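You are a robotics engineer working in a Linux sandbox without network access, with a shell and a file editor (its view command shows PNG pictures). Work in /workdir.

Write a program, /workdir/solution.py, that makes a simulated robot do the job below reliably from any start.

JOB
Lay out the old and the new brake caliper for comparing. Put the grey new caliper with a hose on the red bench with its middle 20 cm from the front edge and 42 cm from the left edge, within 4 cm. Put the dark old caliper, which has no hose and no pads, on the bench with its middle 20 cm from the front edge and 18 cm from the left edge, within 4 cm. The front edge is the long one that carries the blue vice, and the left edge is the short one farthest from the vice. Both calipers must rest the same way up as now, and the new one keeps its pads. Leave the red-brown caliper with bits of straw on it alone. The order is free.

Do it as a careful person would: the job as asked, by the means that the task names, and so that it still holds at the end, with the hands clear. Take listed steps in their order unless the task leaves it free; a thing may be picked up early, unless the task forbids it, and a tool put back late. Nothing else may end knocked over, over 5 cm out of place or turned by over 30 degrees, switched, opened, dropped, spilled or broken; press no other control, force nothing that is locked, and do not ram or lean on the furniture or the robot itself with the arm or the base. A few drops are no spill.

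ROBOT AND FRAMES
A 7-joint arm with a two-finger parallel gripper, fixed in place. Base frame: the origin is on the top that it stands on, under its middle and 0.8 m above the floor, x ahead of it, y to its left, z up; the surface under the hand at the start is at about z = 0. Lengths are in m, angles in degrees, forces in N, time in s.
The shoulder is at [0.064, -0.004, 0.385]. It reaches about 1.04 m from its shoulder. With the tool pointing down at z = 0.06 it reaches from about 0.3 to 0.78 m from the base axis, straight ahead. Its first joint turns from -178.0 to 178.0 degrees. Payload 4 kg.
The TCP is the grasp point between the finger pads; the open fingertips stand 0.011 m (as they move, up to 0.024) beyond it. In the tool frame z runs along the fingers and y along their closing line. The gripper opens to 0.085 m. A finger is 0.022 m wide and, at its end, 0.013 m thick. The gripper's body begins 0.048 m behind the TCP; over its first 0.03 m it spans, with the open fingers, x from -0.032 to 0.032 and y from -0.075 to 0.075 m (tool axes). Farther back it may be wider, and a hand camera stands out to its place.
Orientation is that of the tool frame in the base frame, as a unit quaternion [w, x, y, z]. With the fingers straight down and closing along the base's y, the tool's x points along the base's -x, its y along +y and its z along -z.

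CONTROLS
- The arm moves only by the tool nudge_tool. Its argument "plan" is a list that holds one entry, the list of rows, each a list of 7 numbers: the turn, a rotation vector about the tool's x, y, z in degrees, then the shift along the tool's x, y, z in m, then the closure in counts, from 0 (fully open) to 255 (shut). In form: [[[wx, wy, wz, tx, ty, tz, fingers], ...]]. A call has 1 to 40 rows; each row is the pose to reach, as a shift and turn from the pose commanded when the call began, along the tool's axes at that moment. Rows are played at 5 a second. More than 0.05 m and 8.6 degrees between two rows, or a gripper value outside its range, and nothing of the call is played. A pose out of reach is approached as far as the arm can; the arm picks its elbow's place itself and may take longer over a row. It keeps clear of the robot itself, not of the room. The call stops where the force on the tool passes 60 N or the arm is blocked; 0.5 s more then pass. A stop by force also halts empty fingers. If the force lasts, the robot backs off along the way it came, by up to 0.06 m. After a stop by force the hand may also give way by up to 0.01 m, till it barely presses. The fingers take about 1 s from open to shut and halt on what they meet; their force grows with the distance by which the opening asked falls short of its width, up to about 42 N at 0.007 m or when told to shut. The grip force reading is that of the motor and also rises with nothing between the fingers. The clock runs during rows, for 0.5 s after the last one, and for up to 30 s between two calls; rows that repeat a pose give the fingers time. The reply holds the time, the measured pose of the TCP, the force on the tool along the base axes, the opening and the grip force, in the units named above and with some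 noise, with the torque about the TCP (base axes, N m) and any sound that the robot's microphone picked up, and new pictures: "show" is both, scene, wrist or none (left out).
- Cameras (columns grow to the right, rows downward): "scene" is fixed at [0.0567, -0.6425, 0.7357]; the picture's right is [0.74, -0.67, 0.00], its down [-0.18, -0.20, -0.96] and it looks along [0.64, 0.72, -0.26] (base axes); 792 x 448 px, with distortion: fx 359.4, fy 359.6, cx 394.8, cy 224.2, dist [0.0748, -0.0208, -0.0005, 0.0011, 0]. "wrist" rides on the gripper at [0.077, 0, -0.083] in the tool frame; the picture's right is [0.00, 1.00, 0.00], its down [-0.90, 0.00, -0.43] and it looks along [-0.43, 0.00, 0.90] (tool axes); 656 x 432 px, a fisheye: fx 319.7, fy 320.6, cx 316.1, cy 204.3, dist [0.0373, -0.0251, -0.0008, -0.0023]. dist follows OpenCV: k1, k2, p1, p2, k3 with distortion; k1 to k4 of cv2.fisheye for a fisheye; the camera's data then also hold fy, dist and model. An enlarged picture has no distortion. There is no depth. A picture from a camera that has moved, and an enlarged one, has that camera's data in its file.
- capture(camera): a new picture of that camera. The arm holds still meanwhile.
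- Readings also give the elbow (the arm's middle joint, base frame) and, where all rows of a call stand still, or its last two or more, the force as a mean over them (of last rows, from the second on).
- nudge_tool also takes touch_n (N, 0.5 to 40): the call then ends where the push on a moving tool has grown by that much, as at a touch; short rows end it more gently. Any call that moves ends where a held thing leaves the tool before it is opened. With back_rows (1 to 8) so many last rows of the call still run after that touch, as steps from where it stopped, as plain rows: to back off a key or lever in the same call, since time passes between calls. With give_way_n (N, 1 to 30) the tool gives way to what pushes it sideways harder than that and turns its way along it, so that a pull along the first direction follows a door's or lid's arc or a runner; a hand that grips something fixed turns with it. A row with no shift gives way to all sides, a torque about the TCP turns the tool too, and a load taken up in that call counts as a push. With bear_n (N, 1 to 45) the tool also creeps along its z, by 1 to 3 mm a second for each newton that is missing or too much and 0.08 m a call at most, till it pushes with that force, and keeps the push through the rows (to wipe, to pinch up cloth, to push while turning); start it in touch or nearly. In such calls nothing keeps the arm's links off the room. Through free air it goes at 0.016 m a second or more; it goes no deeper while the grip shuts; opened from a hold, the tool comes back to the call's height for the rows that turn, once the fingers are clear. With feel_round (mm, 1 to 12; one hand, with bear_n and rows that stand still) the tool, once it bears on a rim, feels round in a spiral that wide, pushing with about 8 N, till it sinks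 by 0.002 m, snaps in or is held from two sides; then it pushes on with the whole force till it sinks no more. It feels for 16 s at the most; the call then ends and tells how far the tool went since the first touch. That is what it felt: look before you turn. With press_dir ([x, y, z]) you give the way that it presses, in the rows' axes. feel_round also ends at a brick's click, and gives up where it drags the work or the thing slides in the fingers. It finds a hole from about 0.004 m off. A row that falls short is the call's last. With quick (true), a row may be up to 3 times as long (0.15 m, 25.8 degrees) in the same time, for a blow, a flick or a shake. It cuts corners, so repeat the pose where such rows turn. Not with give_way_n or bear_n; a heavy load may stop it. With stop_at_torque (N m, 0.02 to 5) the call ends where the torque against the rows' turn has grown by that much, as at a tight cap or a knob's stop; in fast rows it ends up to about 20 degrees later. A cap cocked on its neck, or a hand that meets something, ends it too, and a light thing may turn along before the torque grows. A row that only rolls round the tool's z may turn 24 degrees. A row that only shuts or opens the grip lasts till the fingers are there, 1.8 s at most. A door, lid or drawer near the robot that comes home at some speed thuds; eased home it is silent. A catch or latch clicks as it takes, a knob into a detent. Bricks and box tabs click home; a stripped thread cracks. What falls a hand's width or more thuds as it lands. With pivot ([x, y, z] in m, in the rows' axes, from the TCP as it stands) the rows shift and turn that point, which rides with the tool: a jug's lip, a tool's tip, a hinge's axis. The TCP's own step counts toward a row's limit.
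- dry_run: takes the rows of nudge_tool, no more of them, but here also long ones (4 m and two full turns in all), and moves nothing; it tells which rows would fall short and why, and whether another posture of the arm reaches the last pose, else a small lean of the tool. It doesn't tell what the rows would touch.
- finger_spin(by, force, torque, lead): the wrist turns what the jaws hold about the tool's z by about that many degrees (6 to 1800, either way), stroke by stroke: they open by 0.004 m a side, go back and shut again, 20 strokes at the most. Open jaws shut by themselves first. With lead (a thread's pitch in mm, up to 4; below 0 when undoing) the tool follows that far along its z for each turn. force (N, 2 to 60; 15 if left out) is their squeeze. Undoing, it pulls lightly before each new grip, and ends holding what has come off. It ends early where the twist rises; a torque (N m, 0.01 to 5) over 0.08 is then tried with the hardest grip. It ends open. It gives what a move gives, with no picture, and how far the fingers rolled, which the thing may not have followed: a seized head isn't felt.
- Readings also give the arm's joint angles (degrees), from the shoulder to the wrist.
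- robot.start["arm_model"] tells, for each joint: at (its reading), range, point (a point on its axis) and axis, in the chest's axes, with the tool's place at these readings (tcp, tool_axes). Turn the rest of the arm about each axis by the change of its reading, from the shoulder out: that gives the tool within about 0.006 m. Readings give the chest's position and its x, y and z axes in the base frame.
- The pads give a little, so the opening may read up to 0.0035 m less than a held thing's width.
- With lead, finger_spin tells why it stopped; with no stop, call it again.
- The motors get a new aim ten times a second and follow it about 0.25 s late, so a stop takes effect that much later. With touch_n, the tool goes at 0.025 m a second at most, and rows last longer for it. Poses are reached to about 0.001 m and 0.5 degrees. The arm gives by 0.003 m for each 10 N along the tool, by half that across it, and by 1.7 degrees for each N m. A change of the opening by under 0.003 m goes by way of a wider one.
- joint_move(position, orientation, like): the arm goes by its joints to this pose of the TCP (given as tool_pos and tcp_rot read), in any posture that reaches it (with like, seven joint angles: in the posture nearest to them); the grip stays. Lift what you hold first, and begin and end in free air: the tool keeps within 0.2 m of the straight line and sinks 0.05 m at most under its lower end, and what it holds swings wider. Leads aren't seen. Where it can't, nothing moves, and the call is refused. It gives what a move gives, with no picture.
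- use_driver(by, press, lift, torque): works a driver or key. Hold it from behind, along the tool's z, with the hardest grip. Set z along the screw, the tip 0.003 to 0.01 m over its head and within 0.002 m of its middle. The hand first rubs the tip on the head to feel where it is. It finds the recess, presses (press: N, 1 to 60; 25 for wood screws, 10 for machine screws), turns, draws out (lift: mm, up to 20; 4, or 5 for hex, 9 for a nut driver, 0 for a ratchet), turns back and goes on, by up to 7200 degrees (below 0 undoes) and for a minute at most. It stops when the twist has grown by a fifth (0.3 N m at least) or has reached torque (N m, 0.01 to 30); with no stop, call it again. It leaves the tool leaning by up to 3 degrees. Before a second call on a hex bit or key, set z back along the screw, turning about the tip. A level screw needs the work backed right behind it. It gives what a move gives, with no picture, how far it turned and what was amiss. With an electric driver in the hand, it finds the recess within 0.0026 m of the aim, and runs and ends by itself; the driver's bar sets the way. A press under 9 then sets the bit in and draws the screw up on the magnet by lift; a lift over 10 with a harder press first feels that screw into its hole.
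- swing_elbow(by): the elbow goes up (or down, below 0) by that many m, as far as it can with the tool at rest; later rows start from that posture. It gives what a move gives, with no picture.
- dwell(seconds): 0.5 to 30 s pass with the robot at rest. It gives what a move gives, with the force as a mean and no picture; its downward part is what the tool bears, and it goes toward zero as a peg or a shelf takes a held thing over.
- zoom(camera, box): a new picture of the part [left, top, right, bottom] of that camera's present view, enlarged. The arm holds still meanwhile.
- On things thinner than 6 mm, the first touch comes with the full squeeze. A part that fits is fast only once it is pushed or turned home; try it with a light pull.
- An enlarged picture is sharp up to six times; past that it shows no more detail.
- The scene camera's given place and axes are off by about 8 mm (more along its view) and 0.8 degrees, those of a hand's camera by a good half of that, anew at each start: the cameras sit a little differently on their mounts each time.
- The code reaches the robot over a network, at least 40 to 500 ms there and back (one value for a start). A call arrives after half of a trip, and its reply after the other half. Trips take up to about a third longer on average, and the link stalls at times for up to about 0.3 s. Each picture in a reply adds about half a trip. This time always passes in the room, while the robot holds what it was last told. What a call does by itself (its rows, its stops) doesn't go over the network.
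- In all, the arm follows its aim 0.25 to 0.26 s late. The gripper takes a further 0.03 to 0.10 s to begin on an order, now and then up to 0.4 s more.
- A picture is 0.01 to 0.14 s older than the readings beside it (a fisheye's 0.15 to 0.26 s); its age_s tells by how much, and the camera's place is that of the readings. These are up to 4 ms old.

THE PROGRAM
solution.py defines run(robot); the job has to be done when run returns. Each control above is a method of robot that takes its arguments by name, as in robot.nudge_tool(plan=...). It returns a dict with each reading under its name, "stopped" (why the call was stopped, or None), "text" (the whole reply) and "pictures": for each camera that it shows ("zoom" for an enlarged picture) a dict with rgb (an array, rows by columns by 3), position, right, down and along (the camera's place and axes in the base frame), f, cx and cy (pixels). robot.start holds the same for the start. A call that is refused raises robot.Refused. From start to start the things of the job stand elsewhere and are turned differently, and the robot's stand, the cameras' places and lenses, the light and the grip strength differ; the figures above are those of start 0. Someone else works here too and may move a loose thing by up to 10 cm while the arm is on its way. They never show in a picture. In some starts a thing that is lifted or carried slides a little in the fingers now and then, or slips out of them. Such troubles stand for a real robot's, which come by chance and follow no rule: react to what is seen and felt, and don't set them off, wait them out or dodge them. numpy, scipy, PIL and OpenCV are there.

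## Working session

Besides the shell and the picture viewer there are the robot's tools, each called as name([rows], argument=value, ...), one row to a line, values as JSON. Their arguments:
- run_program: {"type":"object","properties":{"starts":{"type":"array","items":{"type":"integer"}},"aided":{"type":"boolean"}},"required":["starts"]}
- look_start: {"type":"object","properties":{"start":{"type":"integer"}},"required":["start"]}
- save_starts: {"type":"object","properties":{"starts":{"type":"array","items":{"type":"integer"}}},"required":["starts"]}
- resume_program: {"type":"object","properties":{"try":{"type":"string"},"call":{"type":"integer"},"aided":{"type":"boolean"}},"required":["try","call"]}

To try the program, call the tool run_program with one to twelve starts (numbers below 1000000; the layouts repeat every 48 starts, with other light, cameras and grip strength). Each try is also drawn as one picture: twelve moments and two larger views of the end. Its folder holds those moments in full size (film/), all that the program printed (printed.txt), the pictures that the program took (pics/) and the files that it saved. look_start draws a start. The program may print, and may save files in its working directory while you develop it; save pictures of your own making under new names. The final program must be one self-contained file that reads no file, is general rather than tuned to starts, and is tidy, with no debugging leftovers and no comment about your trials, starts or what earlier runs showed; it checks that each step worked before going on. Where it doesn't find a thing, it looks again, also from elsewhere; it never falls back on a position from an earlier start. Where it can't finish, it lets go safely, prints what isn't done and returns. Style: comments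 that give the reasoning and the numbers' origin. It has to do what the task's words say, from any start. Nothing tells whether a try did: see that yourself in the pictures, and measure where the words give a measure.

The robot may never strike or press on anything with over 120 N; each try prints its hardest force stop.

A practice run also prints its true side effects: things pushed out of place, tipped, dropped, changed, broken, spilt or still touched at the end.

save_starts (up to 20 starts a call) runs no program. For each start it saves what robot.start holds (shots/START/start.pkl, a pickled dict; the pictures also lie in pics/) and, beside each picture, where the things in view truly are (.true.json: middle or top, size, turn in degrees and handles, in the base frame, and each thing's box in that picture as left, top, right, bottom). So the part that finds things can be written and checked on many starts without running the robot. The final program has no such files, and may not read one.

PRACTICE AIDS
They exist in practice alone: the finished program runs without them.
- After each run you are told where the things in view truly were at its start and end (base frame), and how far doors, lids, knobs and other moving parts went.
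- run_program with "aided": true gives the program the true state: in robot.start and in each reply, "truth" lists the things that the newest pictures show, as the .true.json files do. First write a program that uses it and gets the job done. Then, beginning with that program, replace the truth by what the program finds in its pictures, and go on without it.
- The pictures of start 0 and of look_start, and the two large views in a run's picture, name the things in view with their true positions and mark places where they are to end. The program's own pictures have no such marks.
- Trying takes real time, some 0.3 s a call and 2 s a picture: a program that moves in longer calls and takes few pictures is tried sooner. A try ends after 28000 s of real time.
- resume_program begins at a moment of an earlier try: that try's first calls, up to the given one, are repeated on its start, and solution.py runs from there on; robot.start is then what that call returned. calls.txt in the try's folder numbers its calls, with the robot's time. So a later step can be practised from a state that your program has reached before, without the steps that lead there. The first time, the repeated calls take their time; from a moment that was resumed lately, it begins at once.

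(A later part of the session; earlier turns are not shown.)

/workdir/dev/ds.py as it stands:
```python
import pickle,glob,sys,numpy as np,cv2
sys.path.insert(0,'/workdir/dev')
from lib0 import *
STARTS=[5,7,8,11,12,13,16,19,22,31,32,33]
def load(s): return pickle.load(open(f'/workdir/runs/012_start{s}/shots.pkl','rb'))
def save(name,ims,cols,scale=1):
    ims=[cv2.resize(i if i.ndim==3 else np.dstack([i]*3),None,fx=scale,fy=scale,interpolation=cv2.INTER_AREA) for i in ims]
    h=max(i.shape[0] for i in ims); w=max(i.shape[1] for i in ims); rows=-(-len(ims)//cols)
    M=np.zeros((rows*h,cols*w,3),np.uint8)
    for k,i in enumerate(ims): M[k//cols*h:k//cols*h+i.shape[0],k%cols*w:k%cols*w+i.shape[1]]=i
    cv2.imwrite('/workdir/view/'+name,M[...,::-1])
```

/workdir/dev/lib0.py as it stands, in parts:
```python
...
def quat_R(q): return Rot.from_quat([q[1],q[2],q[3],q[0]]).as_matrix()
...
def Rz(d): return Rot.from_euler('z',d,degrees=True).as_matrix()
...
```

View /workdir/view/a.png

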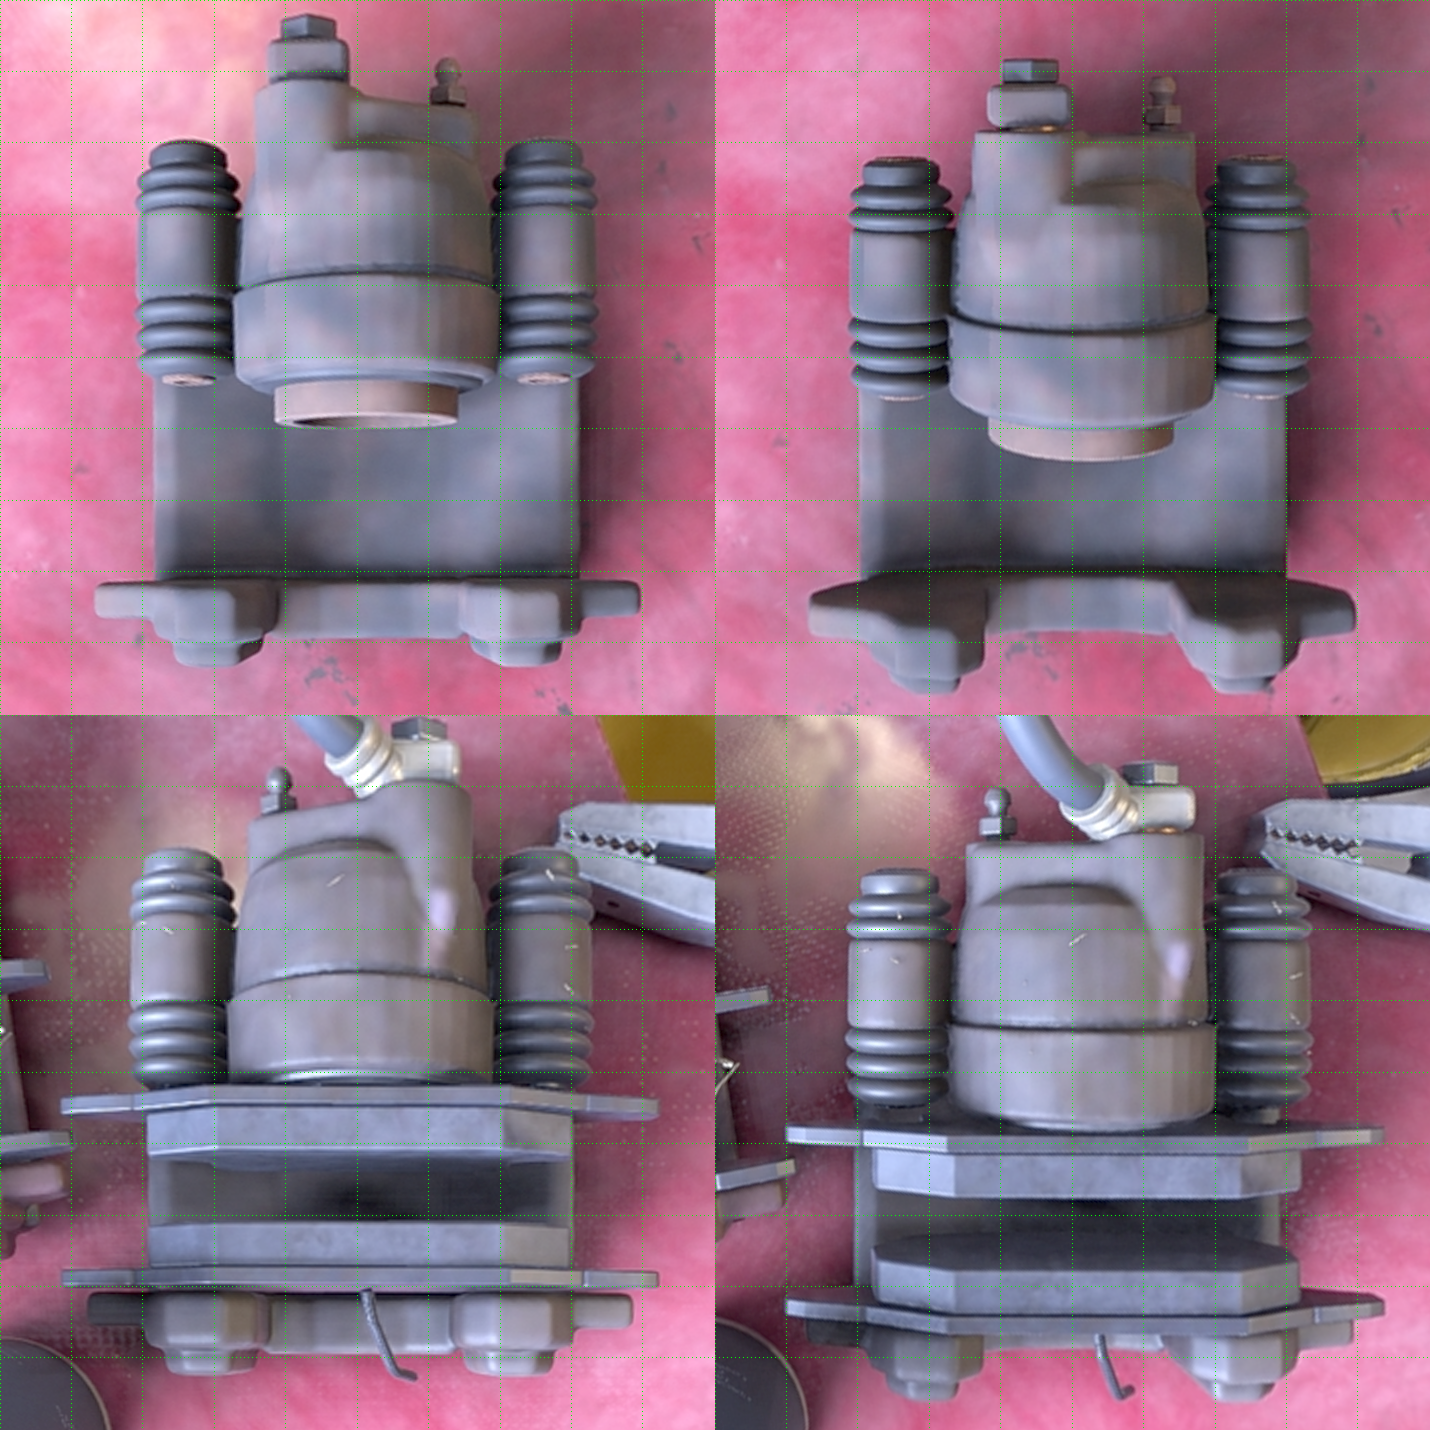

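```bash
cd /workdir && cat > dev/a_see.py <<'E'
import cv2
import numpy as np
from scipy.spatial.transform import Rotation

# ---------------------------------------------------------------- the job
# Where the middles are to end, as (from the front edge, from the left edge).
GOALS = {"old": (0.20, 0.18), "new": (0.20, 0.42)}
TOLERANCE = 0.04
GOOD_ENOUGH = 0.015  # leaves over half of the tolerance for errors in seeing the edges

# ---------------------------------------------------------------- the caliper
# Sizes are measured on enlarged pictures of the parts.  A caliper's frame has its
# origin on the bench under its middle, y from the claw to the piston housing, and z up.
# An edge is (x0, y0, x1, y1, z) on the side x > 0; the other side is its mirror image.
# Edges run anticlockwise, so that the outside is to their right.
BODY_OUTLINE = [
    (0.000, -0.076, 0.022, -0.076, 0.012),  # claw, between its prongs
    (0.033, -0.084, 0.050, -0.084, 0.037),  # prong
    (0.063, -0.071, 0.073, -0.071, 0.037),  # ear
    (0.059, -0.052, 0.059, -0.022, 0.012),  # bridge
    (0.063, -0.002, 0.063, 0.050, 0.035),   # guide sleeve
    (0.057, 0.058, 0.041, 0.058, 0.035),    # its end
]
BODY_LINES = [
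    (0.000, 0.016, 0.012, 0.016, 0.070),    # step from the collar to the housing
    (0.018, 0.016, 0.028, 0.016, 0.062),
]
BARE_OUTLINE = [
    (0.073, -0.061, 0.064, -0.061, 0.037),  # inner face of the ear
    (0.059, -0.020, 0.059, -0.010, 0.012),  # bridge, where a pad would cover it
]
BARE_LINES = [
    (0.000, -0.020, 0.018, -0.020, 0.057),  # piston
    (0.032, -0.060, 0.054, -0.060, 0.050),  # inner face of the prong
]
PAD_OUTLINE = [
    (0.066, -0.016, 0.080, -0.016, 0.042),  # tips of the backing plates
    (0.080, -0.011, 0.068, -0.011, 0.042),
    (0.080, -0.059, 0.064, -0.059, 0.042),
]
PAD_LINES = [
    (0.000, -0.029, 0.036, -0.029, 0.066),  # the linings' edges at the gap for the disc
    (0.000, -0.047, 0.036, -0.047, 0.066),
]
HOUSING_TOP = np.array([(x, y, 0.066) for x in (-0.012, 0, 0.012) for y in (0.0, 0.008, 0.024, 0.032)])
LINING_TOPS = np.array([(x, y, 0.066) for x in (-0.03, -0.015, 0, 0.015, 0.03) for y in (-0.022, -0.053)])
DISC_GAP = np.array([(x, -0.038, 0.066) for x in (-0.03, -0.015, 0, 0.015, 0.03)])

# ---------------------------------------------------------------- colours
# Redness is (R - G) / (R + G).  The bench reads 0.25 to 0.5, in shade too; grey iron
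# reads under 0.1, and the red-brown caliper lies between the two.
BENCH_RED = 0.2


def wrap(angle):
    return (angle + 180) % 360 - 180


def unit(angle):
    return np.array([np.cos(np.radians(angle)), np.sin(np.radians(angle))])


def bearing(point):
    return np.degrees(np.arctan2(point[1], point[0]))


def place(poses, local):
    """Points of a caliper's frame in the base frame, for poses (..., [x, y, yaw])."""
    x, y, yaw = np.moveaxis(np.asarray(poses, float)[..., None], -2, 0)
    cos, sin = np.cos(np.radians(yaw)), np.sin(np.radians(yaw))
    a, b, z = np.asarray(local, float).T
    return np.stack([x + cos * a - sin * b, y + sin * a + cos * b, z + 0 * x], -1)


def flat_grid(centre, half, cell, z=0.0):
    """A level square of points; columns run along x and rows along y."""
    steps = np.arange(-round(half / cell), round(half / cell) + 1) * cell
    x, y = np.meshgrid(centre[0] + steps, centre[1] + steps)
    return np.stack([x, y, np.full_like(x, z)], -1)


class View:
    """A picture of the hand's camera, in which points of the base frame can be looked up."""

    def __init__(self, picture):
        self.lens = picture
        self.position = np.array(picture["position"], float)
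        self.axes = np.array([picture["right"], picture["down"], picture["along"]], float)
        self.fisheye = picture.get("model") == "fisheye"
        red, green, blue = cv2.split(cv2.GaussianBlur(picture["rgb"].astype(np.float32), (0, 0), 0.7))
        # The constants keep the grain of dark parts from passing for colour or for edges.
        self.redness = (red - green) / (red + green + 12)
        self.blueness = (blue - red) / (blue + red + 12)
        self.light = np.log(red + green + blue + 30)

    def pixels(self, points):
        x, y, z = np.moveaxis((points - self.position) @ self.axes.T, -1, 0)
        if self.fisheye:
            aside = np.hypot(x, y) + 1e-9
            angle = np.arctan2(aside, z)
            scale = angle * np.polyval([*self.lens["dist"][::-1], 1], np.minimum(angle, 1.2) ** 2) / aside
        else:
            scale = 1 / np.maximum(z, 1e-3)
        f = self.lens["f"]
        return self.lens["cx"] + f * x * scale, self.lens["cy"] + self.lens.get("fy", f) * y * scale

    def sample(self, points, *images):
        """Values of the images at the points, and whether the picture shows these."""
        u, v = self.pixels(points)
        rows, columns = self.light.shape
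        shown = (u >= 1) & (u <= columns - 2) & (v >= 1) & (v <= rows - 2)
        if self.fisheye:
            # The lens's circle ends about 1 rad off its axis.  From 0.11 rad below the
            # axis the fingers are in the way, but for the gap between them.
            across, down = (u - self.lens["cx"]) / self.lens["f"], (v - self.lens["cy"]) / self.lens["f"]
            shown &= (np.hypot(across, down) < 1.0) & ((down < 0.11) | ((abs(across) < 0.22) & (down < 0.55)))
        u, v = (np.atleast_2d(a).astype(np.float32) for a in (u, v))
        values = [cv2.remap(image, u, v, cv2.INTER_LINEAR).reshape(shown.shape) for image in images]
        return (*values, shown)


def bare_bench(views, points):
    """Where some view sees red bench behind the points: nothing can be there."""
    free = np.zeros(points.shape[:-1], bool)
    for view in views:
        redness, shown = view.sample(points, view.redness)
        free |= shown & (redness > BENCH_RED)
    return free


class Shape:
    """Points along the edges of a caliper, each with its outward normal."""

    def __init__(self, outline, lines, spacing=0.005):
        points, normals, on_outline = [], [], []
        for index, (x0, y0, x1, y1, z) in enumerate(outline + lines):
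            length = np.hypot(x1 - x0, y1 - y0)
            for part in np.linspace(0, 1, round(length / spacing) + 1):
                for side in (1, -1):
                    points.append((side * (x0 + part * (x1 - x0)), y0 + part * (y1 - y0), z))
                    normals.append((side * (y1 - y0) / length, (x0 - x1) / length, 0))
                    on_outline.append(index < len(outline))
        self.points, self.normals, self.on_outline = map(np.array, (points, normals, on_outline))

    def match(self, views, poses, probe):
        """From 0 to 1: how much of the shape shows at each pose, felt `probe` to either side."""
        total = count = 0
        for view in views:
            (red_in, light_in, shown), (red_out, light_out, _) = (
                view.sample(place(poses, self.points + side * probe * self.normals), view.redness, view.light)
                for side in (-1, 1))
            # Half of the usual contrast counts as a whole edge, so no single edge can lead.
            outline = np.clip((red_out - red_in) / 0.15, -0.5, 1)
            line = np.minimum(abs(light_out - light_in) / 0.3, 1)
            total = total + shown * np.where(self.on_outline, outline, line * (red_in + red_out < 2 * BENCH_RED))
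            count = count + shown
        return (total / np.maximum(count, 1)).mean(-1)

    def fit(self, views, pose, probes):
        """Climb to the best pose nearby, with ever finer probes.  Returns it and its match."""
        steps = np.stack(np.meshgrid(*[np.linspace(-1, 1, 5)] * 3), -1).reshape(-1, 3)
        pose = np.array(pose, float)
        for probe in probes:
            for _ in range(3):
                # A turn of probe / 0.08 rad shifts the outermost edges by one probe.
                poses = pose + steps * [probe, probe, np.degrees(probe / 0.08)]
                scores = self.match(views, poses, probe)
                weights = np.exp((scores - scores.max()) / 0.02)  # the middle of a flat peak
                pose = weights @ poses / weights.sum()
        return pose, self.match(views, pose[None], probes[-1])[0]


SHAPES = {
    "old": Shape(BODY_OUTLINE + BARE_OUTLINE, BODY_LINES + BARE_LINES),
    "new": Shape(BODY_OUTLINE + PAD_OUTLINE, BODY_LINES + PAD_LINES),
}
E
cat > dev/t3.py <<'E'
import sys,time; sys.path.insert(0,'dev')
from ds import *
from a_see import *
NAMES={'new':'grey-brown brake caliper','old':'old dirty brake caliper'}
rng=np.random.default_rng(0)
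for s in STARTS:
    D=load(s); A=[];b=[];info=[]
    for n,N in NAMES.items():
        for x in D['shots']:
            if x['tag'] in('hover'+N[:3],'low'+N[:3]):
                if s==19 and n=='new': continue
                t=x['truth'][N]; pose=np.array([*t['centre'][:2],t['yaw']]); V=View(x['cam'])
                p,sc=SHAPES[n].fit([V],pose+rng.normal(size=3)*[.004,.004,4],(.008,.004,.002))
                e=p-pose; R=quat_R(x['tool'][1])
                # apparent offset model: tool-frame translation (3) + tilt (2)
                d=np.array([*pose[:2],.04])-V.position
                def eff(v): return (v-d*v[2]/d[2])[:2]
                A.append(np.array([eff(R[:,k]) for k in range(3)]+[eff(np.cross(R[:,k],d)) for k in range(3)]).T); b.append(e[:2])
                info.append((n,x['tag'][:3]+x['kind'][0],pose,e,sc))
    A_=np.vstack(A+[np.diag([.4,.4,.4,.23,.23,.23])*.6]); m=np.linalg.lstsq(A_,np.r_[np.concatenate(b),np.zeros(6)],rcond=None)[0]
    print(s,np.round(m[:3]*1e3,1),np.round(np.degrees(m[3:]),2))
    print('   ',' | '.join('%s %s %.1f %.1f %.1f s%.2f'%(n,tg,*(Rz(-pose[2])[:2,:2]@(e[:2]-a@m)*1e3),e[2],sc) for a,(n,tg,pose,e,sc) in zip(A,info) if tg!='hovw'))
E
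python3 dev/t3.py
```

```text
5 [-2.8 -0.6  2.3] [ 0.17 -0.12  1.5 ]
    new hovz -0.1 -1.0 -0.9 s0.79 | new hovz -1.6 1.2 -0.9 s0.72 | new loww -1.5 1.0 -1.4 s0.48 | old hovz 0.6 -1.7 0.3 s0.73 | old hovz -0.0 -0.7 -0.7 s0.78 | old loww 0.7 -1.7 -0.4 s0.52
7 [0.5 1.4 5. ] [0.01 0.05 0.82]
    new hovz 1.0 0.2 0.4 s0.75 | new hovz 0.3 0.1 0.3 s0.75 | new loww -0.4 -0.4 0.5 s0.66 | old hovz -0.3 -1.4 -0.3 s0.81 | old hovz 0.6 -0.3 -0.2 s0.87 | old loww 0.3 0.2 -0.6 s0.62
8 [  6.8   2.5 -18.8] [ 0.86  0.15 -0.25]
    new hovz -0.5 0.3 -0.9 s0.78 | new hovz -0.4 0.7 -0.9 s0.75 | new loww 0.0 -4.3 -1.3 s0.51 | old hovz -0.7 -0.1 -0.9 s0.78 | old hovz -0.1 -0.2 -0.8 s0.58 | old loww 0.5 -5.3 1.2 s0.35
11 [-1.9 -0.   2.4] [-0.15  0.42  1.5 ]
    new hovz -0.2 -0.3 0.1 s0.79 | new hovz -0.4 1.0 -0.0 s0.77 | new loww -0.7 1.3 -0.3 s0.57 | old hovz -0.4 -2.1 -0.6 s0.80 | old hovz 0.4 -0.9 -0.8 s0.89 | old loww 0.4 -0.9 -0.8 s0.58
12 [-1.1  2.4 -1.6] [ 0.26 -0.37  0.17]
    new hovz 0.5 0.5 -1.1 s0.80 | new hovz -0.8 1.4 -1.1 s0.74 | new loww -0.3 1.1 -1.7 s0.51 | old hovz 0.4 -2.5 -0.6 s0.78 | old hovz -1.6 -1.6 -0.7 s0.75 | old loww -0.4 -1.5 -0.8 s0.60
13 [-4.6 -0.2  4.6] [0.36 0.18 0.45]
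    new hovz 0.1 -1.1 0.6 s0.80 | new hovz -0.7 1.2 0.4 s0.71 | new loww -1.4 1.3 -0.1 s0.49 | old hovz 0.1 -1.1 0.9 s0.75 | old hovz -0.6 -0.5 -0.2 s0.77 | old loww 0.3 -1.4 0.6 s0.60
16 [ 1.8  1.3 -1.8] [ 0.07 -0.12  0.12]
    new hovz 0.5 0.7 -0.9 s0.76 | new hovz -1.0 1.6 -1.0 s0.79 | new loww -0.1 0.3 -1.1 s0.67 | old hovz 0.1 -2.2 -0.1 s0.78 | old hovz -1.1 -1.3 -0.3 s0.76 | old loww -0.1 -0.6 -0.2 s0.68
19 [-5.5 -0.9  6.3] [-0.01 -0.3   0.67]
    old hovz -0.5 -1.9 -0.5 s0.79 | old hovz 0.5 -0.3 -0.6 s0.79 | old loww 0.0 -0.0 -0.4 s0.57
22 [ 7.1  8.2 -8.9] [ 1.38 -0.98  0.39]
    new hovz -0.2 -1.3 -0.4 s0.72 | new hovz -3.1 1.6 -0.4 s0.65 | new loww -3.2 2.8 -0.7 s0.43 | old hovz 0.2 -2.3 -1.1 s0.55 | old hovz -0.9 -2.8 -0.2 s0.60 | old loww -0.9 -4.7 -0.2 s0.53
31 [-1.4  1.9  5.4] [-0.33 -0.17  0.58]
    new hovz 0.1 0.9 0.6 s0.76 | new hovz 0.3 0.0 0.2 s0.79 | new loww 0.2 0.0 0.1 s0.56 | old hovz -1.3 -0.7 0.8 s0.78 | old hovz -0.6 0.3 0.6 s0.89 | old loww -0.1 -0.2 0.1 s0.71
32 [-1.1  3.7  1.9] [0.57 0.06 0.72]
    new hovz -0.0 0.1 -0.4 s0.79 | new hovz -0.9 0.4 -0.4 s0.73 | new loww -1.2 1.1 -0.5 s0.55 | old hovz 1.4 -1.4 0.6 s0.75 | old hovz 0.1 -0.9 0.5 s0.77 | old loww -0.5 -1.0 0.4 s0.63
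33 [ 1.4  2.2 -0.9] [ 0.1   0.14 -0.03]
    new hovz 0.2 -0.2 -0.7 s0.78 | new hovz -0.4 0.5 -0.5 s0.75 | new loww -1.2 0.9 -0.7 s0.57 | old hovz -0.2 -1.0 0.2 s0.75 | old hovz -0.1 -0.3 0.3 s0.84 | old loww 0.8 -0.8 0.4 s0.64
```

```bash
cd /workdir && cat > dev/t4.py <<'E'
import sys,time; sys.path.insert(0,'dev')
from ds import *
from a_see import *
NAMES={'new':'grey-brown brake caliper','old':'old dirty brake caliper'}
ims=[]
for s in (8,22):
    D=load(s)
    for n,N in NAMES.items():
        for x in D['shots']:
            if x['tag'] in('hover'+N[:3],'low'+N[:3]):
                t=x['truth'][N]; pose=np.array([*t['centre'][:2],t['yaw']]); V=View(x['cam'])
                p,sc=SHAPES[n].fit([V],pose,(.008,.004,.002))
                e=p-pose; R=quat_R(x['tool'][1])
                print(s,n,x['tag'],x['kind'],'tool-frame err',np.round(R.T@[*e[:2],0]*1e3,1)[:2],round(e[2],1),round(sc,2),'age',x['cam'].get('age_s'),'f',round(x['cam']['f']))
                if x['tag'][:3]=='low':
                    im=x['cam']['rgb'].copy()
                    for q,c in((pose,(0,255,0)),(p,(255,255,0))):
                        u,v=V.pixels(place(q,SHAPES[n].points))
                        for a,b in zip(u,v): cv2.circle(im,(int(a),int(b)),1,c,-1)
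                    ims.append(im)
save('a.png',ims,2,1.1)
E
python3 dev/t4.py
```

```text
8 new hovergre wrist tool-frame err [ 5.1 -4.1] -0.9 0.84 age 0.215 f 320
8 new hovergre zoom tool-frame err [ 4.6 -2.9] -0.9 0.78 age 0.193 f 595
8 new hovergre wrist tool-frame err [ 4.  -2.9] -0.8 0.71 age 0.195 f 320
8 new hovergre zoom tool-frame err [ 3.3 -2.3] -0.9 0.75 age 0.213 f 595
8 new lowgre wrist tool-frame err [2.8 0.5] -1.3 0.51 age 0.223 f 320
8 old hoverold wrist tool-frame err [ 6.7 -3.7] -0.5 0.74 age 0.192 f 320
8 old hoverold zoom tool-frame err [ 5.9 -3.9] -0.9 0.78 age 0.217 f 605
8 old hoverold wrist tool-frame err [ 0.7 -4. ] -0.5 0.6 age 0.218 f 320
8 old hoverold zoom tool-frame err [ 1.5 -3.2] -0.5 0.54 age 0.206 f 637
8 old lowold wrist tool-frame err [-9.5  0.6] 1.3 0.35 age 0.223 f 320
22 new hovergre wrist tool-frame err [-1.8 -3.5] -0.5 0.77 age 0.208 f 320
22 new hovergre zoom tool-frame err [-1.8 -2.6] -0.4 0.72 age 0.198 f 600
22 new hovergre wrist tool-frame err [-1.8  1. ] -0.4 0.65 age 0.204 f 320
22 new hovergre zoom tool-frame err [-2.9  1.8] -0.4 0.65 age 0.217 f 600
22 new lowgre wrist tool-frame err [-3.1  7.1] -0.4 0.43 age 0.212 f 320
22 old hoverold wrist tool-frame err [-4.5 -4.4] -0.5 0.66 age 0.196 f 320
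22 old hoverold zoom tool-frame err [-3.7 -3.5] -1.0 0.55 age 0.196 f 616
22 old hoverold wrist tool-frame err [ 1.9 -2.2] -0.6 0.69 age 0.209 f 320
22 old hoverold zoom tool-frame err [ 2.  -1.4] -0.2 0.6 age 0.206 f 602
22 old lowold wrist tool-frame err [5.4 3. ] -0.2 0.53 age 0.211 f 320
```

View /workdir/view/a.png

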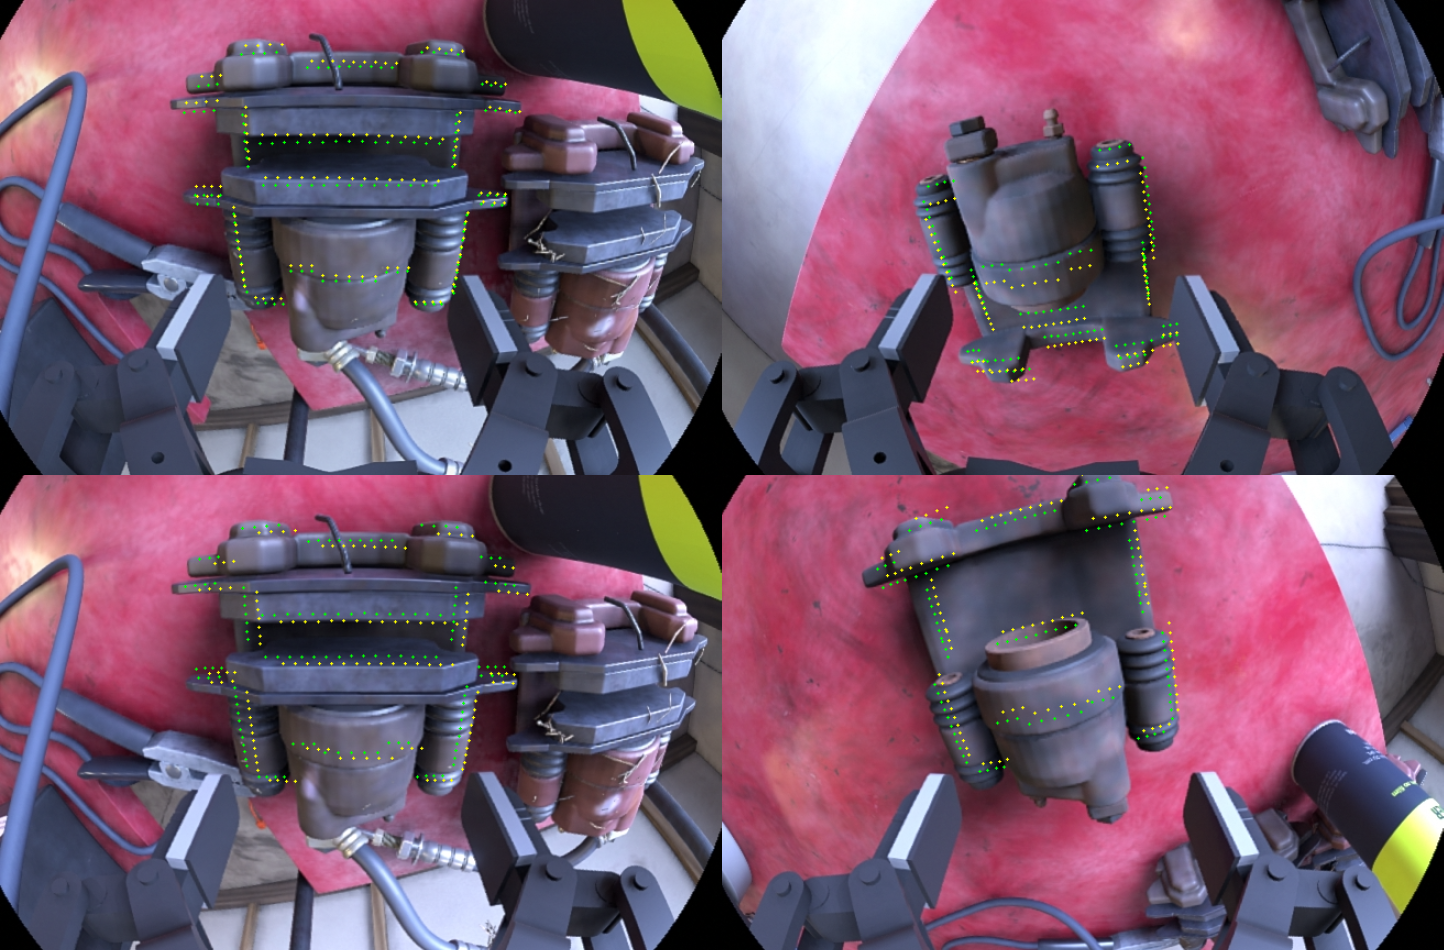

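```bash
cd /workdir && python3 - <<'E'
s=open('dev/a_see.py').read()
old=s[s.index('    def __init__(self, picture):'):s.index('        self.fisheye =')]
new='''    def __init__(self, picture, tool_axes, mount):
        self.lens, self.tool_axes = picture, tool_axes
        self.remount(mount)
'''
s=s.replace(old,new)
s=s.replace('''    def pixels(self, points):''','''    def remount(self, mount):
        """Correct the camera's given place by a shift and a turn (6 numbers, tool axes)."""
        self.position = self.lens["position"] + self.tool_axes @ mount[:3]
        given = np.array([self.lens["right"], self.lens["down"], self.lens["along"]], float)
        self.axes = Rotation.from_rotvec(self.tool_axes @ mount[3:]).apply(given)

    def pixels(self, points):''')
s=s.replace('from scipy.spatial.transform import Rotation','from scipy.optimize import least_squares\nfrom scipy.spatial.transform import Rotation')
s=s.replace('''class Shape:''','''def calibrate(views, centre):
    """How the camera really sits on the hand (see View.remount).

    The mottled paint of the bench must lie at the same place in all views.  These need
    different turns of the hand and different places, else the camera's height stays open."""
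    cell, window = 0.002, 31
    grid = flat_grid(centre, 0.45, cell)
    spread = np.array([0.005, 0.005, 0.01, 0.008, 0.008, 0.008])  # the mount's stated error
    mount = np.zeros(6)
    for _ in range(2):  # the second pass matches pictures that already nearly agree
        maps = []
        for view in views:
            view.remount(mount)
            redness, shown = view.sample(grid, view.redness)
            steep = np.linalg.norm(grid[..., :2] - view.position[:2], axis=-1) < view.position[2]
            bare = cv2.erode(np.uint8(shown & steep & (redness > BENCH_RED)), np.ones((5, 5)))
            shade = cv2.GaussianBlur(redness * bare, (0, 0), 8) / (cv2.GaussianBlur(np.float32(bare), (0, 0), 8) + 1e-3)
            paint = np.uint8(np.clip(128 + 1500 * bare * cv2.GaussianBlur(redness - shade, (0, 0), 1), 0, 255))
            maps.append((view, paint, cv2.erode(bare, np.ones((window, window)))[::16, ::16]))
        matches = []
        for (one, paint, clear), (other, other_paint, other_clear) in combinations(maps, 2):
            spots = np.float32(np.argwhere(clear & other_clear)[:, ::-1] * 16)
            if len(spots):
                found = cv2.calcOpticalFlowPyrLK(paint, other_paint, spots, None, winSize=(window, window), maxLevel=2)[0]
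                for view, cells in ((one, spots), (other, found)):
                    points = grid[0, 0] + np.c_[cells * cell, np.zeros(len(cells))]
                    matches.append((view, (points - view.position) @ view.axes.T))

        def mismatch(trial):
            hits = []
            for view, rays in matches:
                view.remount(trial * spread)
                rays = rays @ view.axes
                hits.append(view.position[:2] - rays[:, :2] * view.position[2] / rays[:, 2:])
            gaps = [(a - b).ravel() / 0.001 for a, b in zip(hits[::2], hits[1::2])]
            return np.concatenate([*gaps, trial])

        res = least_squares(mismatch, mount / spread, loss="cauchy")
        mount = res.x * spread
    for view in views:
        view.remount(mount)
    return mount, len(res.fun)//2, np.median(abs(res.fun))


class Shape:''')
s=s.replace('import cv2\n','from itertools import combinations\n\nimport cv2\n',1)
open('dev/a_see.py','w').write(s)
E
cat > dev/t3.py <<'E'
import sys,time; sys.path.insert(0,'dev')
from ds import *
from a_see import *
NAMES={'new':'grey-brown brake caliper','old':'old dirty brake caliper'}
rng=np.random.default_rng(0)
mk=lambda x,m=np.zeros(6):View(x['cam'],quat_R(x['tool'][1]),m)
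M={}
for s in STARTS:
    D=load(s); info=[]
    W=[x for x in D['shots'] if x['kind']=='wrist' and x['tag'] in sys.argv[1].split(',')]
    t0=time.time(); m,n,med=calibrate([mk(x) for x in W],W[1]['tool'][0]); M[s]=m
    print(s,np.round(m[:3]*1e3,1),np.round(np.degrees(m[3:]),2),n,round(med,2),'%.1fs'%(time.time()-t0),end=' ')
    for n,N in NAMES.items():
        for x in D['shots']:
            if x['tag'] in('hover'+N[:3],'low'+N[:3]) and (x['kind']=='zoom' or x['tag'][0]=='l'):
                if s==19 and n=='new': continue
                t=x['truth'][N]; pose=np.array([*t['centre'][:2],t['yaw']]); V=mk(x,m)
                p,sc=SHAPES[n].fit([V],pose+rng.normal(size=3)*[.004,.004,4],(.008,.004,.002))
                e=p-pose
                info.append('%.1f %.1f %.1f s%.2f'%(*(Rz(-pose[2])[:2,:2]@e[:2]*1e3),e[2],sc))
    print('\n    ',' | '.join(info))
pickle.dump(M,open('dev/mounts.pkl','wb'))
E
python3 dev/t3.py start,survey,corner
```

```text
Traceback (most recent call last):
  File "/workdir/dev/t3.py", line 11, in <module>
    t0=time.time(); m,n,med=calibrate([mk(x) for x in W],W[1]['tool'][0]); M[s]=m
                            ~~~~~~~~~^^^^^^^^^^^^^^^^^^^^^^^^^^^^^^^^^^^^
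  File "/workdir/dev/a_see.py", line 156, in calibrate
    paint = np.uint8(np.clip(128 + 1500 * bare * cv2.GaussianBlur(redness - shade, (0, 0), 1), 0, 255))
                                   ~~~~~^~~~~~
OverflowError: Python integer 1500 out of bounds for uint8
```

```bash
cd /workdir && sed -i 's/128 + 1500 \* bare \* cv2.GaussianBlur(redness - shade, (0, 0), 1), 0, 255/128 + 1500 * cv2.GaussianBlur(bare * (redness - shade), (0, 0), 1), 0, 255/' dev/a_see.py && python3 dev/t3.py start,survey,corner
```

```text
5 [1.1 5.2 3.2] [ 0.14  0.21 -0.16] 928 0.29 0.6s 
     0.4 0.1 -0.5 s0.80 | -1.8 1.6 -0.7 s0.73 | -2.0 0.2 -1.3 s0.52 | 0.5 -4.3 0.2 s0.79 | -0.0 -1.7 -0.1 s0.81 | -1.1 -2.5 -0.3 s0.55
7 [-1.6 -1.4 -7.6] [-0.26  0.11 -0.02] 1138 0.27 0.6s 
     1.3 -0.1 0.2 s0.79 | -0.2 0.9 0.3 s0.74 | -1.2 -0.2 0.0 s0.57 | 1.0 -3.6 -0.1 s0.81 | 0.0 -1.0 -0.4 s0.82 | -1.2 -1.5 -0.7 s0.59
8 [-6.3  3.8  4.1] [ 0.03  0.06 -0.12] 936 0.32 0.7s 
     1.1 1.0 -0.7 s0.80 | -1.0 2.4 -0.7 s0.75 | -1.8 1.8 -0.9 s0.52 | -0.2 -0.2 -0.6 s0.79 | 0.2 -3.4 -0.5 s0.58 | 0.2 -8.3 2.1 s0.42
11 [ 2.   2.8 -4.2] [ 0.2  -0.45 -0.33] 832 0.28 0.6s 
     0.7 -0.0 0.3 s0.80 | -1.8 1.4 0.2 s0.71 | -2.3 1.0 -0.0 s0.52 | 0.3 -4.4 -0.3 s0.73 | 0.3 -1.8 -0.5 s0.83 | -1.5 -2.7 -0.5 s0.54
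12 [3.8 0.  0.8] [ 0.16 -0.05 -0.31] 882 0.24 0.6s 
     0.7 0.4 -0.7 s0.80 | -0.7 1.9 -0.8 s0.75 | -1.7 0.3 -1.4 s0.52 | 0.8 -2.8 -0.2 s0.78 | -1.4 -1.2 -0.3 s0.76 | -1.6 -2.0 -0.5 s0.63
13 [0.5 4.2 2.6] [-0.14  0.16  0.53] 1040 0.27 0.7s 
     1.6 0.4 0.2 s0.81 | -1.0 2.0 0.0 s0.72 | -1.9 1.3 -0.4 s0.52 | -0.3 -3.8 0.3 s0.79 | -1.6 -1.1 -0.4 s0.78 | -1.8 -2.1 0.0 s0.61
16 [ 1.   0.1 -6.9] [ 0.12 -0.12 -0.33] 840 0.27 0.6s 
     0.7 0.0 -0.7 s0.79 | -1.6 1.6 -0.7 s0.74 | -2.3 1.2 -0.9 s0.58 | 0.0 -3.1 -0.1 s0.78 | -2.3 -1.7 -0.1 s0.76 | -2.3 -1.9 -0.4 s0.67
19 [ 3.9  1.1 -4.3] [-0.18  0.49 -0.18] 1067 0.22 0.6s 
     0.6 -3.6 -0.1 s0.80 | -0.4 -1.3 -0.7 s0.77 | -0.7 -2.4 -0.5 s0.54
22 [-2.  -0.3 11.2] [-0.34  0.23  0.33] 982 0.23 0.6s 
     1.2 -0.0 -0.7 s0.80 | -0.9 2.1 -0.7 s0.75 | -1.7 1.0 -1.0 s0.52 | 1.0 -3.6 -0.3 s0.75 | -0.4 -1.6 -0.2 s0.83 | -1.3 -2.0 -0.7 s0.60
31 [  0.6  -0.2 -12.8] [0.28 0.23 0.06] 1242 0.31 0.6s 
     1.1 -0.1 0.4 s0.81 | -1.2 2.0 0.2 s0.72 | -2.0 1.5 -0.1 s0.57 | -1.7 -4.8 0.7 s0.82 | -0.3 -0.8 0.4 s0.81 | -0.3 -1.3 -0.3 s0.75
32 [ 0.  -1.6  1.3] [-0.45 -0.14  0.25] 1016 0.23 0.6s 
     1.2 0.2 -0.7 s0.80 | -0.5 1.9 -0.6 s0.74 | -1.7 1.2 -0.8 s0.57 | 2.2 -2.8 0.3 s0.78 | 0.4 -0.5 0.1 s0.79 | -0.7 -1.3 0.1 s0.64
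33 [-0.9 -1.3 -0.6] [-0.09 -0.32  0.22] 643 0.28 0.5s 
     1.5 -0.3 -0.9 s0.81 | -1.2 1.2 -0.8 s0.74 | -1.8 1.0 -1.0 s0.53 | -0.6 -2.1 0.0 s0.73 | -0.6 0.6 0.1 s0.83 | 0.4 -0.6 0.2 s0.63
```

```bash
cd /workdir && python3 dev/t3.py start,survey,corner,hoverold,hovergre | head -8 && cat > dev/t5.py <<'E'
import sys,time; sys.path.insert(0,'dev')
from ds import *
import a_see
from a_see import *
NAMES={'new':'grey-brown brake caliper','old':'old dirty brake caliper'}
M=pickle.load(open('dev/mounts.pkl','rb'))
mk=lambda x,m=np.zeros(6):View(x['cam'],quat_R(x['tool'][1]),m)
E={'old':[(e,1) for e in BODY_OUTLINE+BARE_OUTLINE]+[(e,0) for e in BODY_LINES+BARE_LINES],'new':[(e,1) for e in BODY_OUTLINE+PAD_OUTLINE]+[(e,0) for e in BODY_LINES+PAD_LINES]}
offs=np.arange(-.012,.0121,.0005); R={}
for s in STARTS:
    D=load(s)
    for x in D['shots']:
        if x['tag'][:3] not in('sur','cor','hov','low'): continue
        V=mk(x,M[s])
        for n,N in NAMES.items():
            if N not in x['truth']: continue
            t=x['truth'][N]; pose=np.array([*t['centre'][:2],t['yaw']])
            cam=Rz(-pose[2])@(V.position-[*pose[:2],0])
            for k,(e,o) in enumerate(E[n]):
                S=Shape([e],[])
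                for side in (0,1):
                    P=S.points[side::2]; nn=S.normals[side]
                    d=cam-P.mean(0); ob=d@nn/d[2]
                    if np.hypot(*d[:2])/d[2]>1.2: continue
                    a,sh=V.sample(place(pose,(P[None]+offs[:,None,None]*nn).reshape(-1,3)).reshape(len(offs),-1,3),V.redness if o else V.light)
                    if not sh.all(): continue
                    a=a.mean(1); g=a[4:]-a[:-4]; g=g if o else abs(g)
                    R.setdefault((n,k),[]).append((ob,offs[2:-2][g.argmax()],g.max()))
bins=[-1.2,-.6,-.35,-.15,0,.15,.35,.6,1.2]
print(bins)
for (n,k),L in sorted(R.items()):
    L=np.array(L); out=''
    for a,b in zip(bins,bins[1:]):
        m=(L[:,0]>=a)&(L[:,0]<b)
        out+=' %5.1f/%.2f'%(np.median(L[m,1])*1e3,np.median(L[m,2])) if m.sum()>2 else '     -     '
    print(n,str(E[n][k][0]).ljust(38),out)
E
python3 dev/t5.py
```

```text
5 [0.9 5.2 3.4] [ 0.12  0.22 -0.07] 1358 0.32 1.1s 
     0.4 0.1 -0.6 s0.80 | -1.8 1.7 -0.7 s0.73 | -1.9 0.3 -1.3 s0.52 | 0.5 -4.4 0.1 s0.80 | 0.1 -1.8 -0.2 s0.81 | -0.9 -2.5 -0.4 s0.55
7 [-1.6 -1.5 -7.8] [-0.26  0.11 -0.05] 1901 0.29 1.0s 
     1.3 -0.1 0.3 s0.79 | -0.3 0.9 0.3 s0.73 | -1.2 -0.2 0.1 s0.57 | 1.1 -3.5 -0.0 s0.81 | 0.0 -1.1 -0.4 s0.81 | -1.2 -1.5 -0.7 s0.58
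8 [-5.7  3.8  3.7] [ 0.03  0.02 -0.11] 1508 0.35 1.0s 
     1.0 1.0 -0.7 s0.79 | -1.0 2.2 -0.7 s0.75 | -1.9 1.5 -0.9 s0.52 | -0.4 -0.3 -0.6 s0.80 | 0.2 -3.3 -0.5 s0.57 | 0.2 -8.4 2.2 s0.41
11 [ 1.9  3.  -3.9] [ 0.22 -0.44 -0.33] 1304 0.29 1.0s 
     0.7 0.1 0.3 s0.80 | -1.8 1.4 0.2 s0.72 | -2.2 0.9 -0.0 s0.53 | 0.2 -4.5 -0.4 s0.74 | 0.2 -1.8 -0.5 s0.84 | -1.6 -2.7 -0.5 s0.54
[-1.2, -0.6, -0.35, -0.15, 0, 0.15, 0.35, 0.6, 1.2]
new (0.0, -0.076, 0.022, -0.076, 0.012)         -       10.8/0.20   5.0/0.20   3.0/0.33   3.5/0.31   5.0/0.13   6.5/0.12   8.0/0.11
new (0.033, -0.084, 0.05, -0.084, 0.037)        -        6.3/0.12   3.0/0.14   1.0/0.25   1.5/0.15   7.0/0.10  11.0/0.07  11.0/0.02
new (0.063, -0.071, 0.073, -0.071, 0.037)       -        3.8/0.11   1.5/0.15   1.0/0.21  -0.5/0.20   2.5/0.07   3.0/0.07   5.0/0.07
new (0.059, -0.052, 0.059, -0.022, 0.012)    -6.0/0.00  11.0/0.01   5.0/0.10   2.8/0.13   3.0/0.06   2.3/0.06   2.0/0.08     -     
new (0.063, -0.002, 0.063, 0.05, 0.035)       6.5/0.13   4.0/0.10   1.5/0.11   0.0/0.12   0.5/0.06   2.0/0.04   2.0/0.03     -     
new (0.057, 0.058, 0.041, 0.058, 0.035)       5.0/0.05   2.5/0.06   1.8/0.06  -0.7/0.09  -1.0/0.12     -          -          -     
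new (0.066, -0.016, 0.08, -0.016, 0.042)        -          -        1.5/0.18   2.0/0.18  -0.5/0.19  -0.5/0.13   1.0/0.10   2.5/0.06
new (0.08, -0.011, 0.068, -0.011, 0.042)      9.5/0.08   5.5/0.14   3.0/0.17   1.3/0.24   0.0/0.17  -1.7/0.19     -          -     
new (0.08, -0.059, 0.064, -0.059, 0.042)     11.0/0.07   8.0/0.07   5.8/0.06   3.0/0.23   2.5/0.20   0.3/0.18   3.3/0.11     -     
new (0.0, 0.016, 0.012, 0.016, 0.07)            -          -        2.5/0.56   1.3/0.54   0.0/0.44   0.0/0.27  -1.0/0.05  -4.7/0.04
new (0.018, 0.016, 0.028, 0.016, 0.062)         -          -        1.8/0.25   1.0/0.41  -0.2/0.29  -1.5/0.19  -8.7/0.07  -5.0/0.07
new (0.0, -0.029, 0.036, -0.029, 0.066)         -       -1.2/0.98  -1.5/1.00  -1.2/0.94  -1.5/0.58  -1.0/0.51   0.5/0.30   1.5/0.24
new (0.0, -0.047, 0.036, -0.047, 0.066)         -       -2.2/0.81  -2.0/0.72  -1.7/0.60  -2.0/0.96  -1.5/0.88  -1.0/0.38  -0.5/0.24
old (0.0, -0.076, 0.022, -0.076, 0.012)       6.0/0.08   6.0/0.08   5.0/0.13   3.5/0.15   3.5/0.15   4.5/0.13   5.0/0.18     -     
old (0.033, -0.084, 0.05, -0.084, 0.037)      5.0/0.06   3.5/0.08   2.5/0.11   1.0/0.13   1.5/0.12   5.5/0.08   7.5/0.08     -     
old (0.063, -0.071, 0.073, -0.071, 0.037)     3.0/0.06   2.5/0.07   2.0/0.13   1.0/0.13   1.0/0.16   2.0/0.12   1.5/0.08     -     
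old (0.059, -0.052, 0.059, -0.022, 0.012)     6.0/0.13   3.5/0.08   3.8/0.11   2.5/0.13   2.0/0.13   2.0/0.11  -0.5/0.21   0.0/0.16
old (0.063, -0.002, 0.063, 0.05, 0.035)         -        0.0/0.09  -1.0/0.11  -1.5/0.13  -1.0/0.12  -0.2/0.09   1.8/0.11   3.0/0.10
old (0.057, 0.058, 0.041, 0.058, 0.035)       4.5/0.10  -0.5/0.09  -0.5/0.11  -2.0/0.15  -2.5/0.12  -4.0/0.09  -3.5/0.07  -2.5/0.08
old (0.073, -0.061, 0.064, -0.061, 0.037)     2.3/0.15  -0.2/0.06  -1.5/0.12  -1.5/0.14  -2.2/0.11  -2.5/0.13  -2.5/0.08  -1.5/0.05
old (0.059, -0.02, 0.059, -0.01, 0.012)         -        5.0/0.09   4.5/0.11   2.5/0.13   2.5/0.13   2.0/0.11   0.0/0.26   0.0/0.16
old (0.0, 0.016, 0.012, 0.016, 0.07)          1.5/0.35   3.5/0.17   2.5/0.29   1.5/0.24   2.5/0.24   0.5/0.17  -2.5/0.07  -1.0/0.08
old (0.018, 0.016, 0.028, 0.016, 0.062)      -4.0/0.13   4.0/0.12   3.0/0.20   1.5/0.20   2.5/0.21   0.5/0.12  -0.7/0.07  -4.5/0.12
old (0.0, -0.02, 0.018, -0.02, 0.057)         1.0/0.15   1.0/0.14  -0.5/0.29  -1.0/0.27  -0.5/0.31  -0.2/0.44  -0.5/0.42     -     
old (0.032, -0.06, 0.054, -0.06, 0.05)        6.0/0.21   6.0/0.26   5.0/0.37   3.5/0.39   3.0/0.23   2.8/0.17   1.5/0.07  11.0/0.13
```

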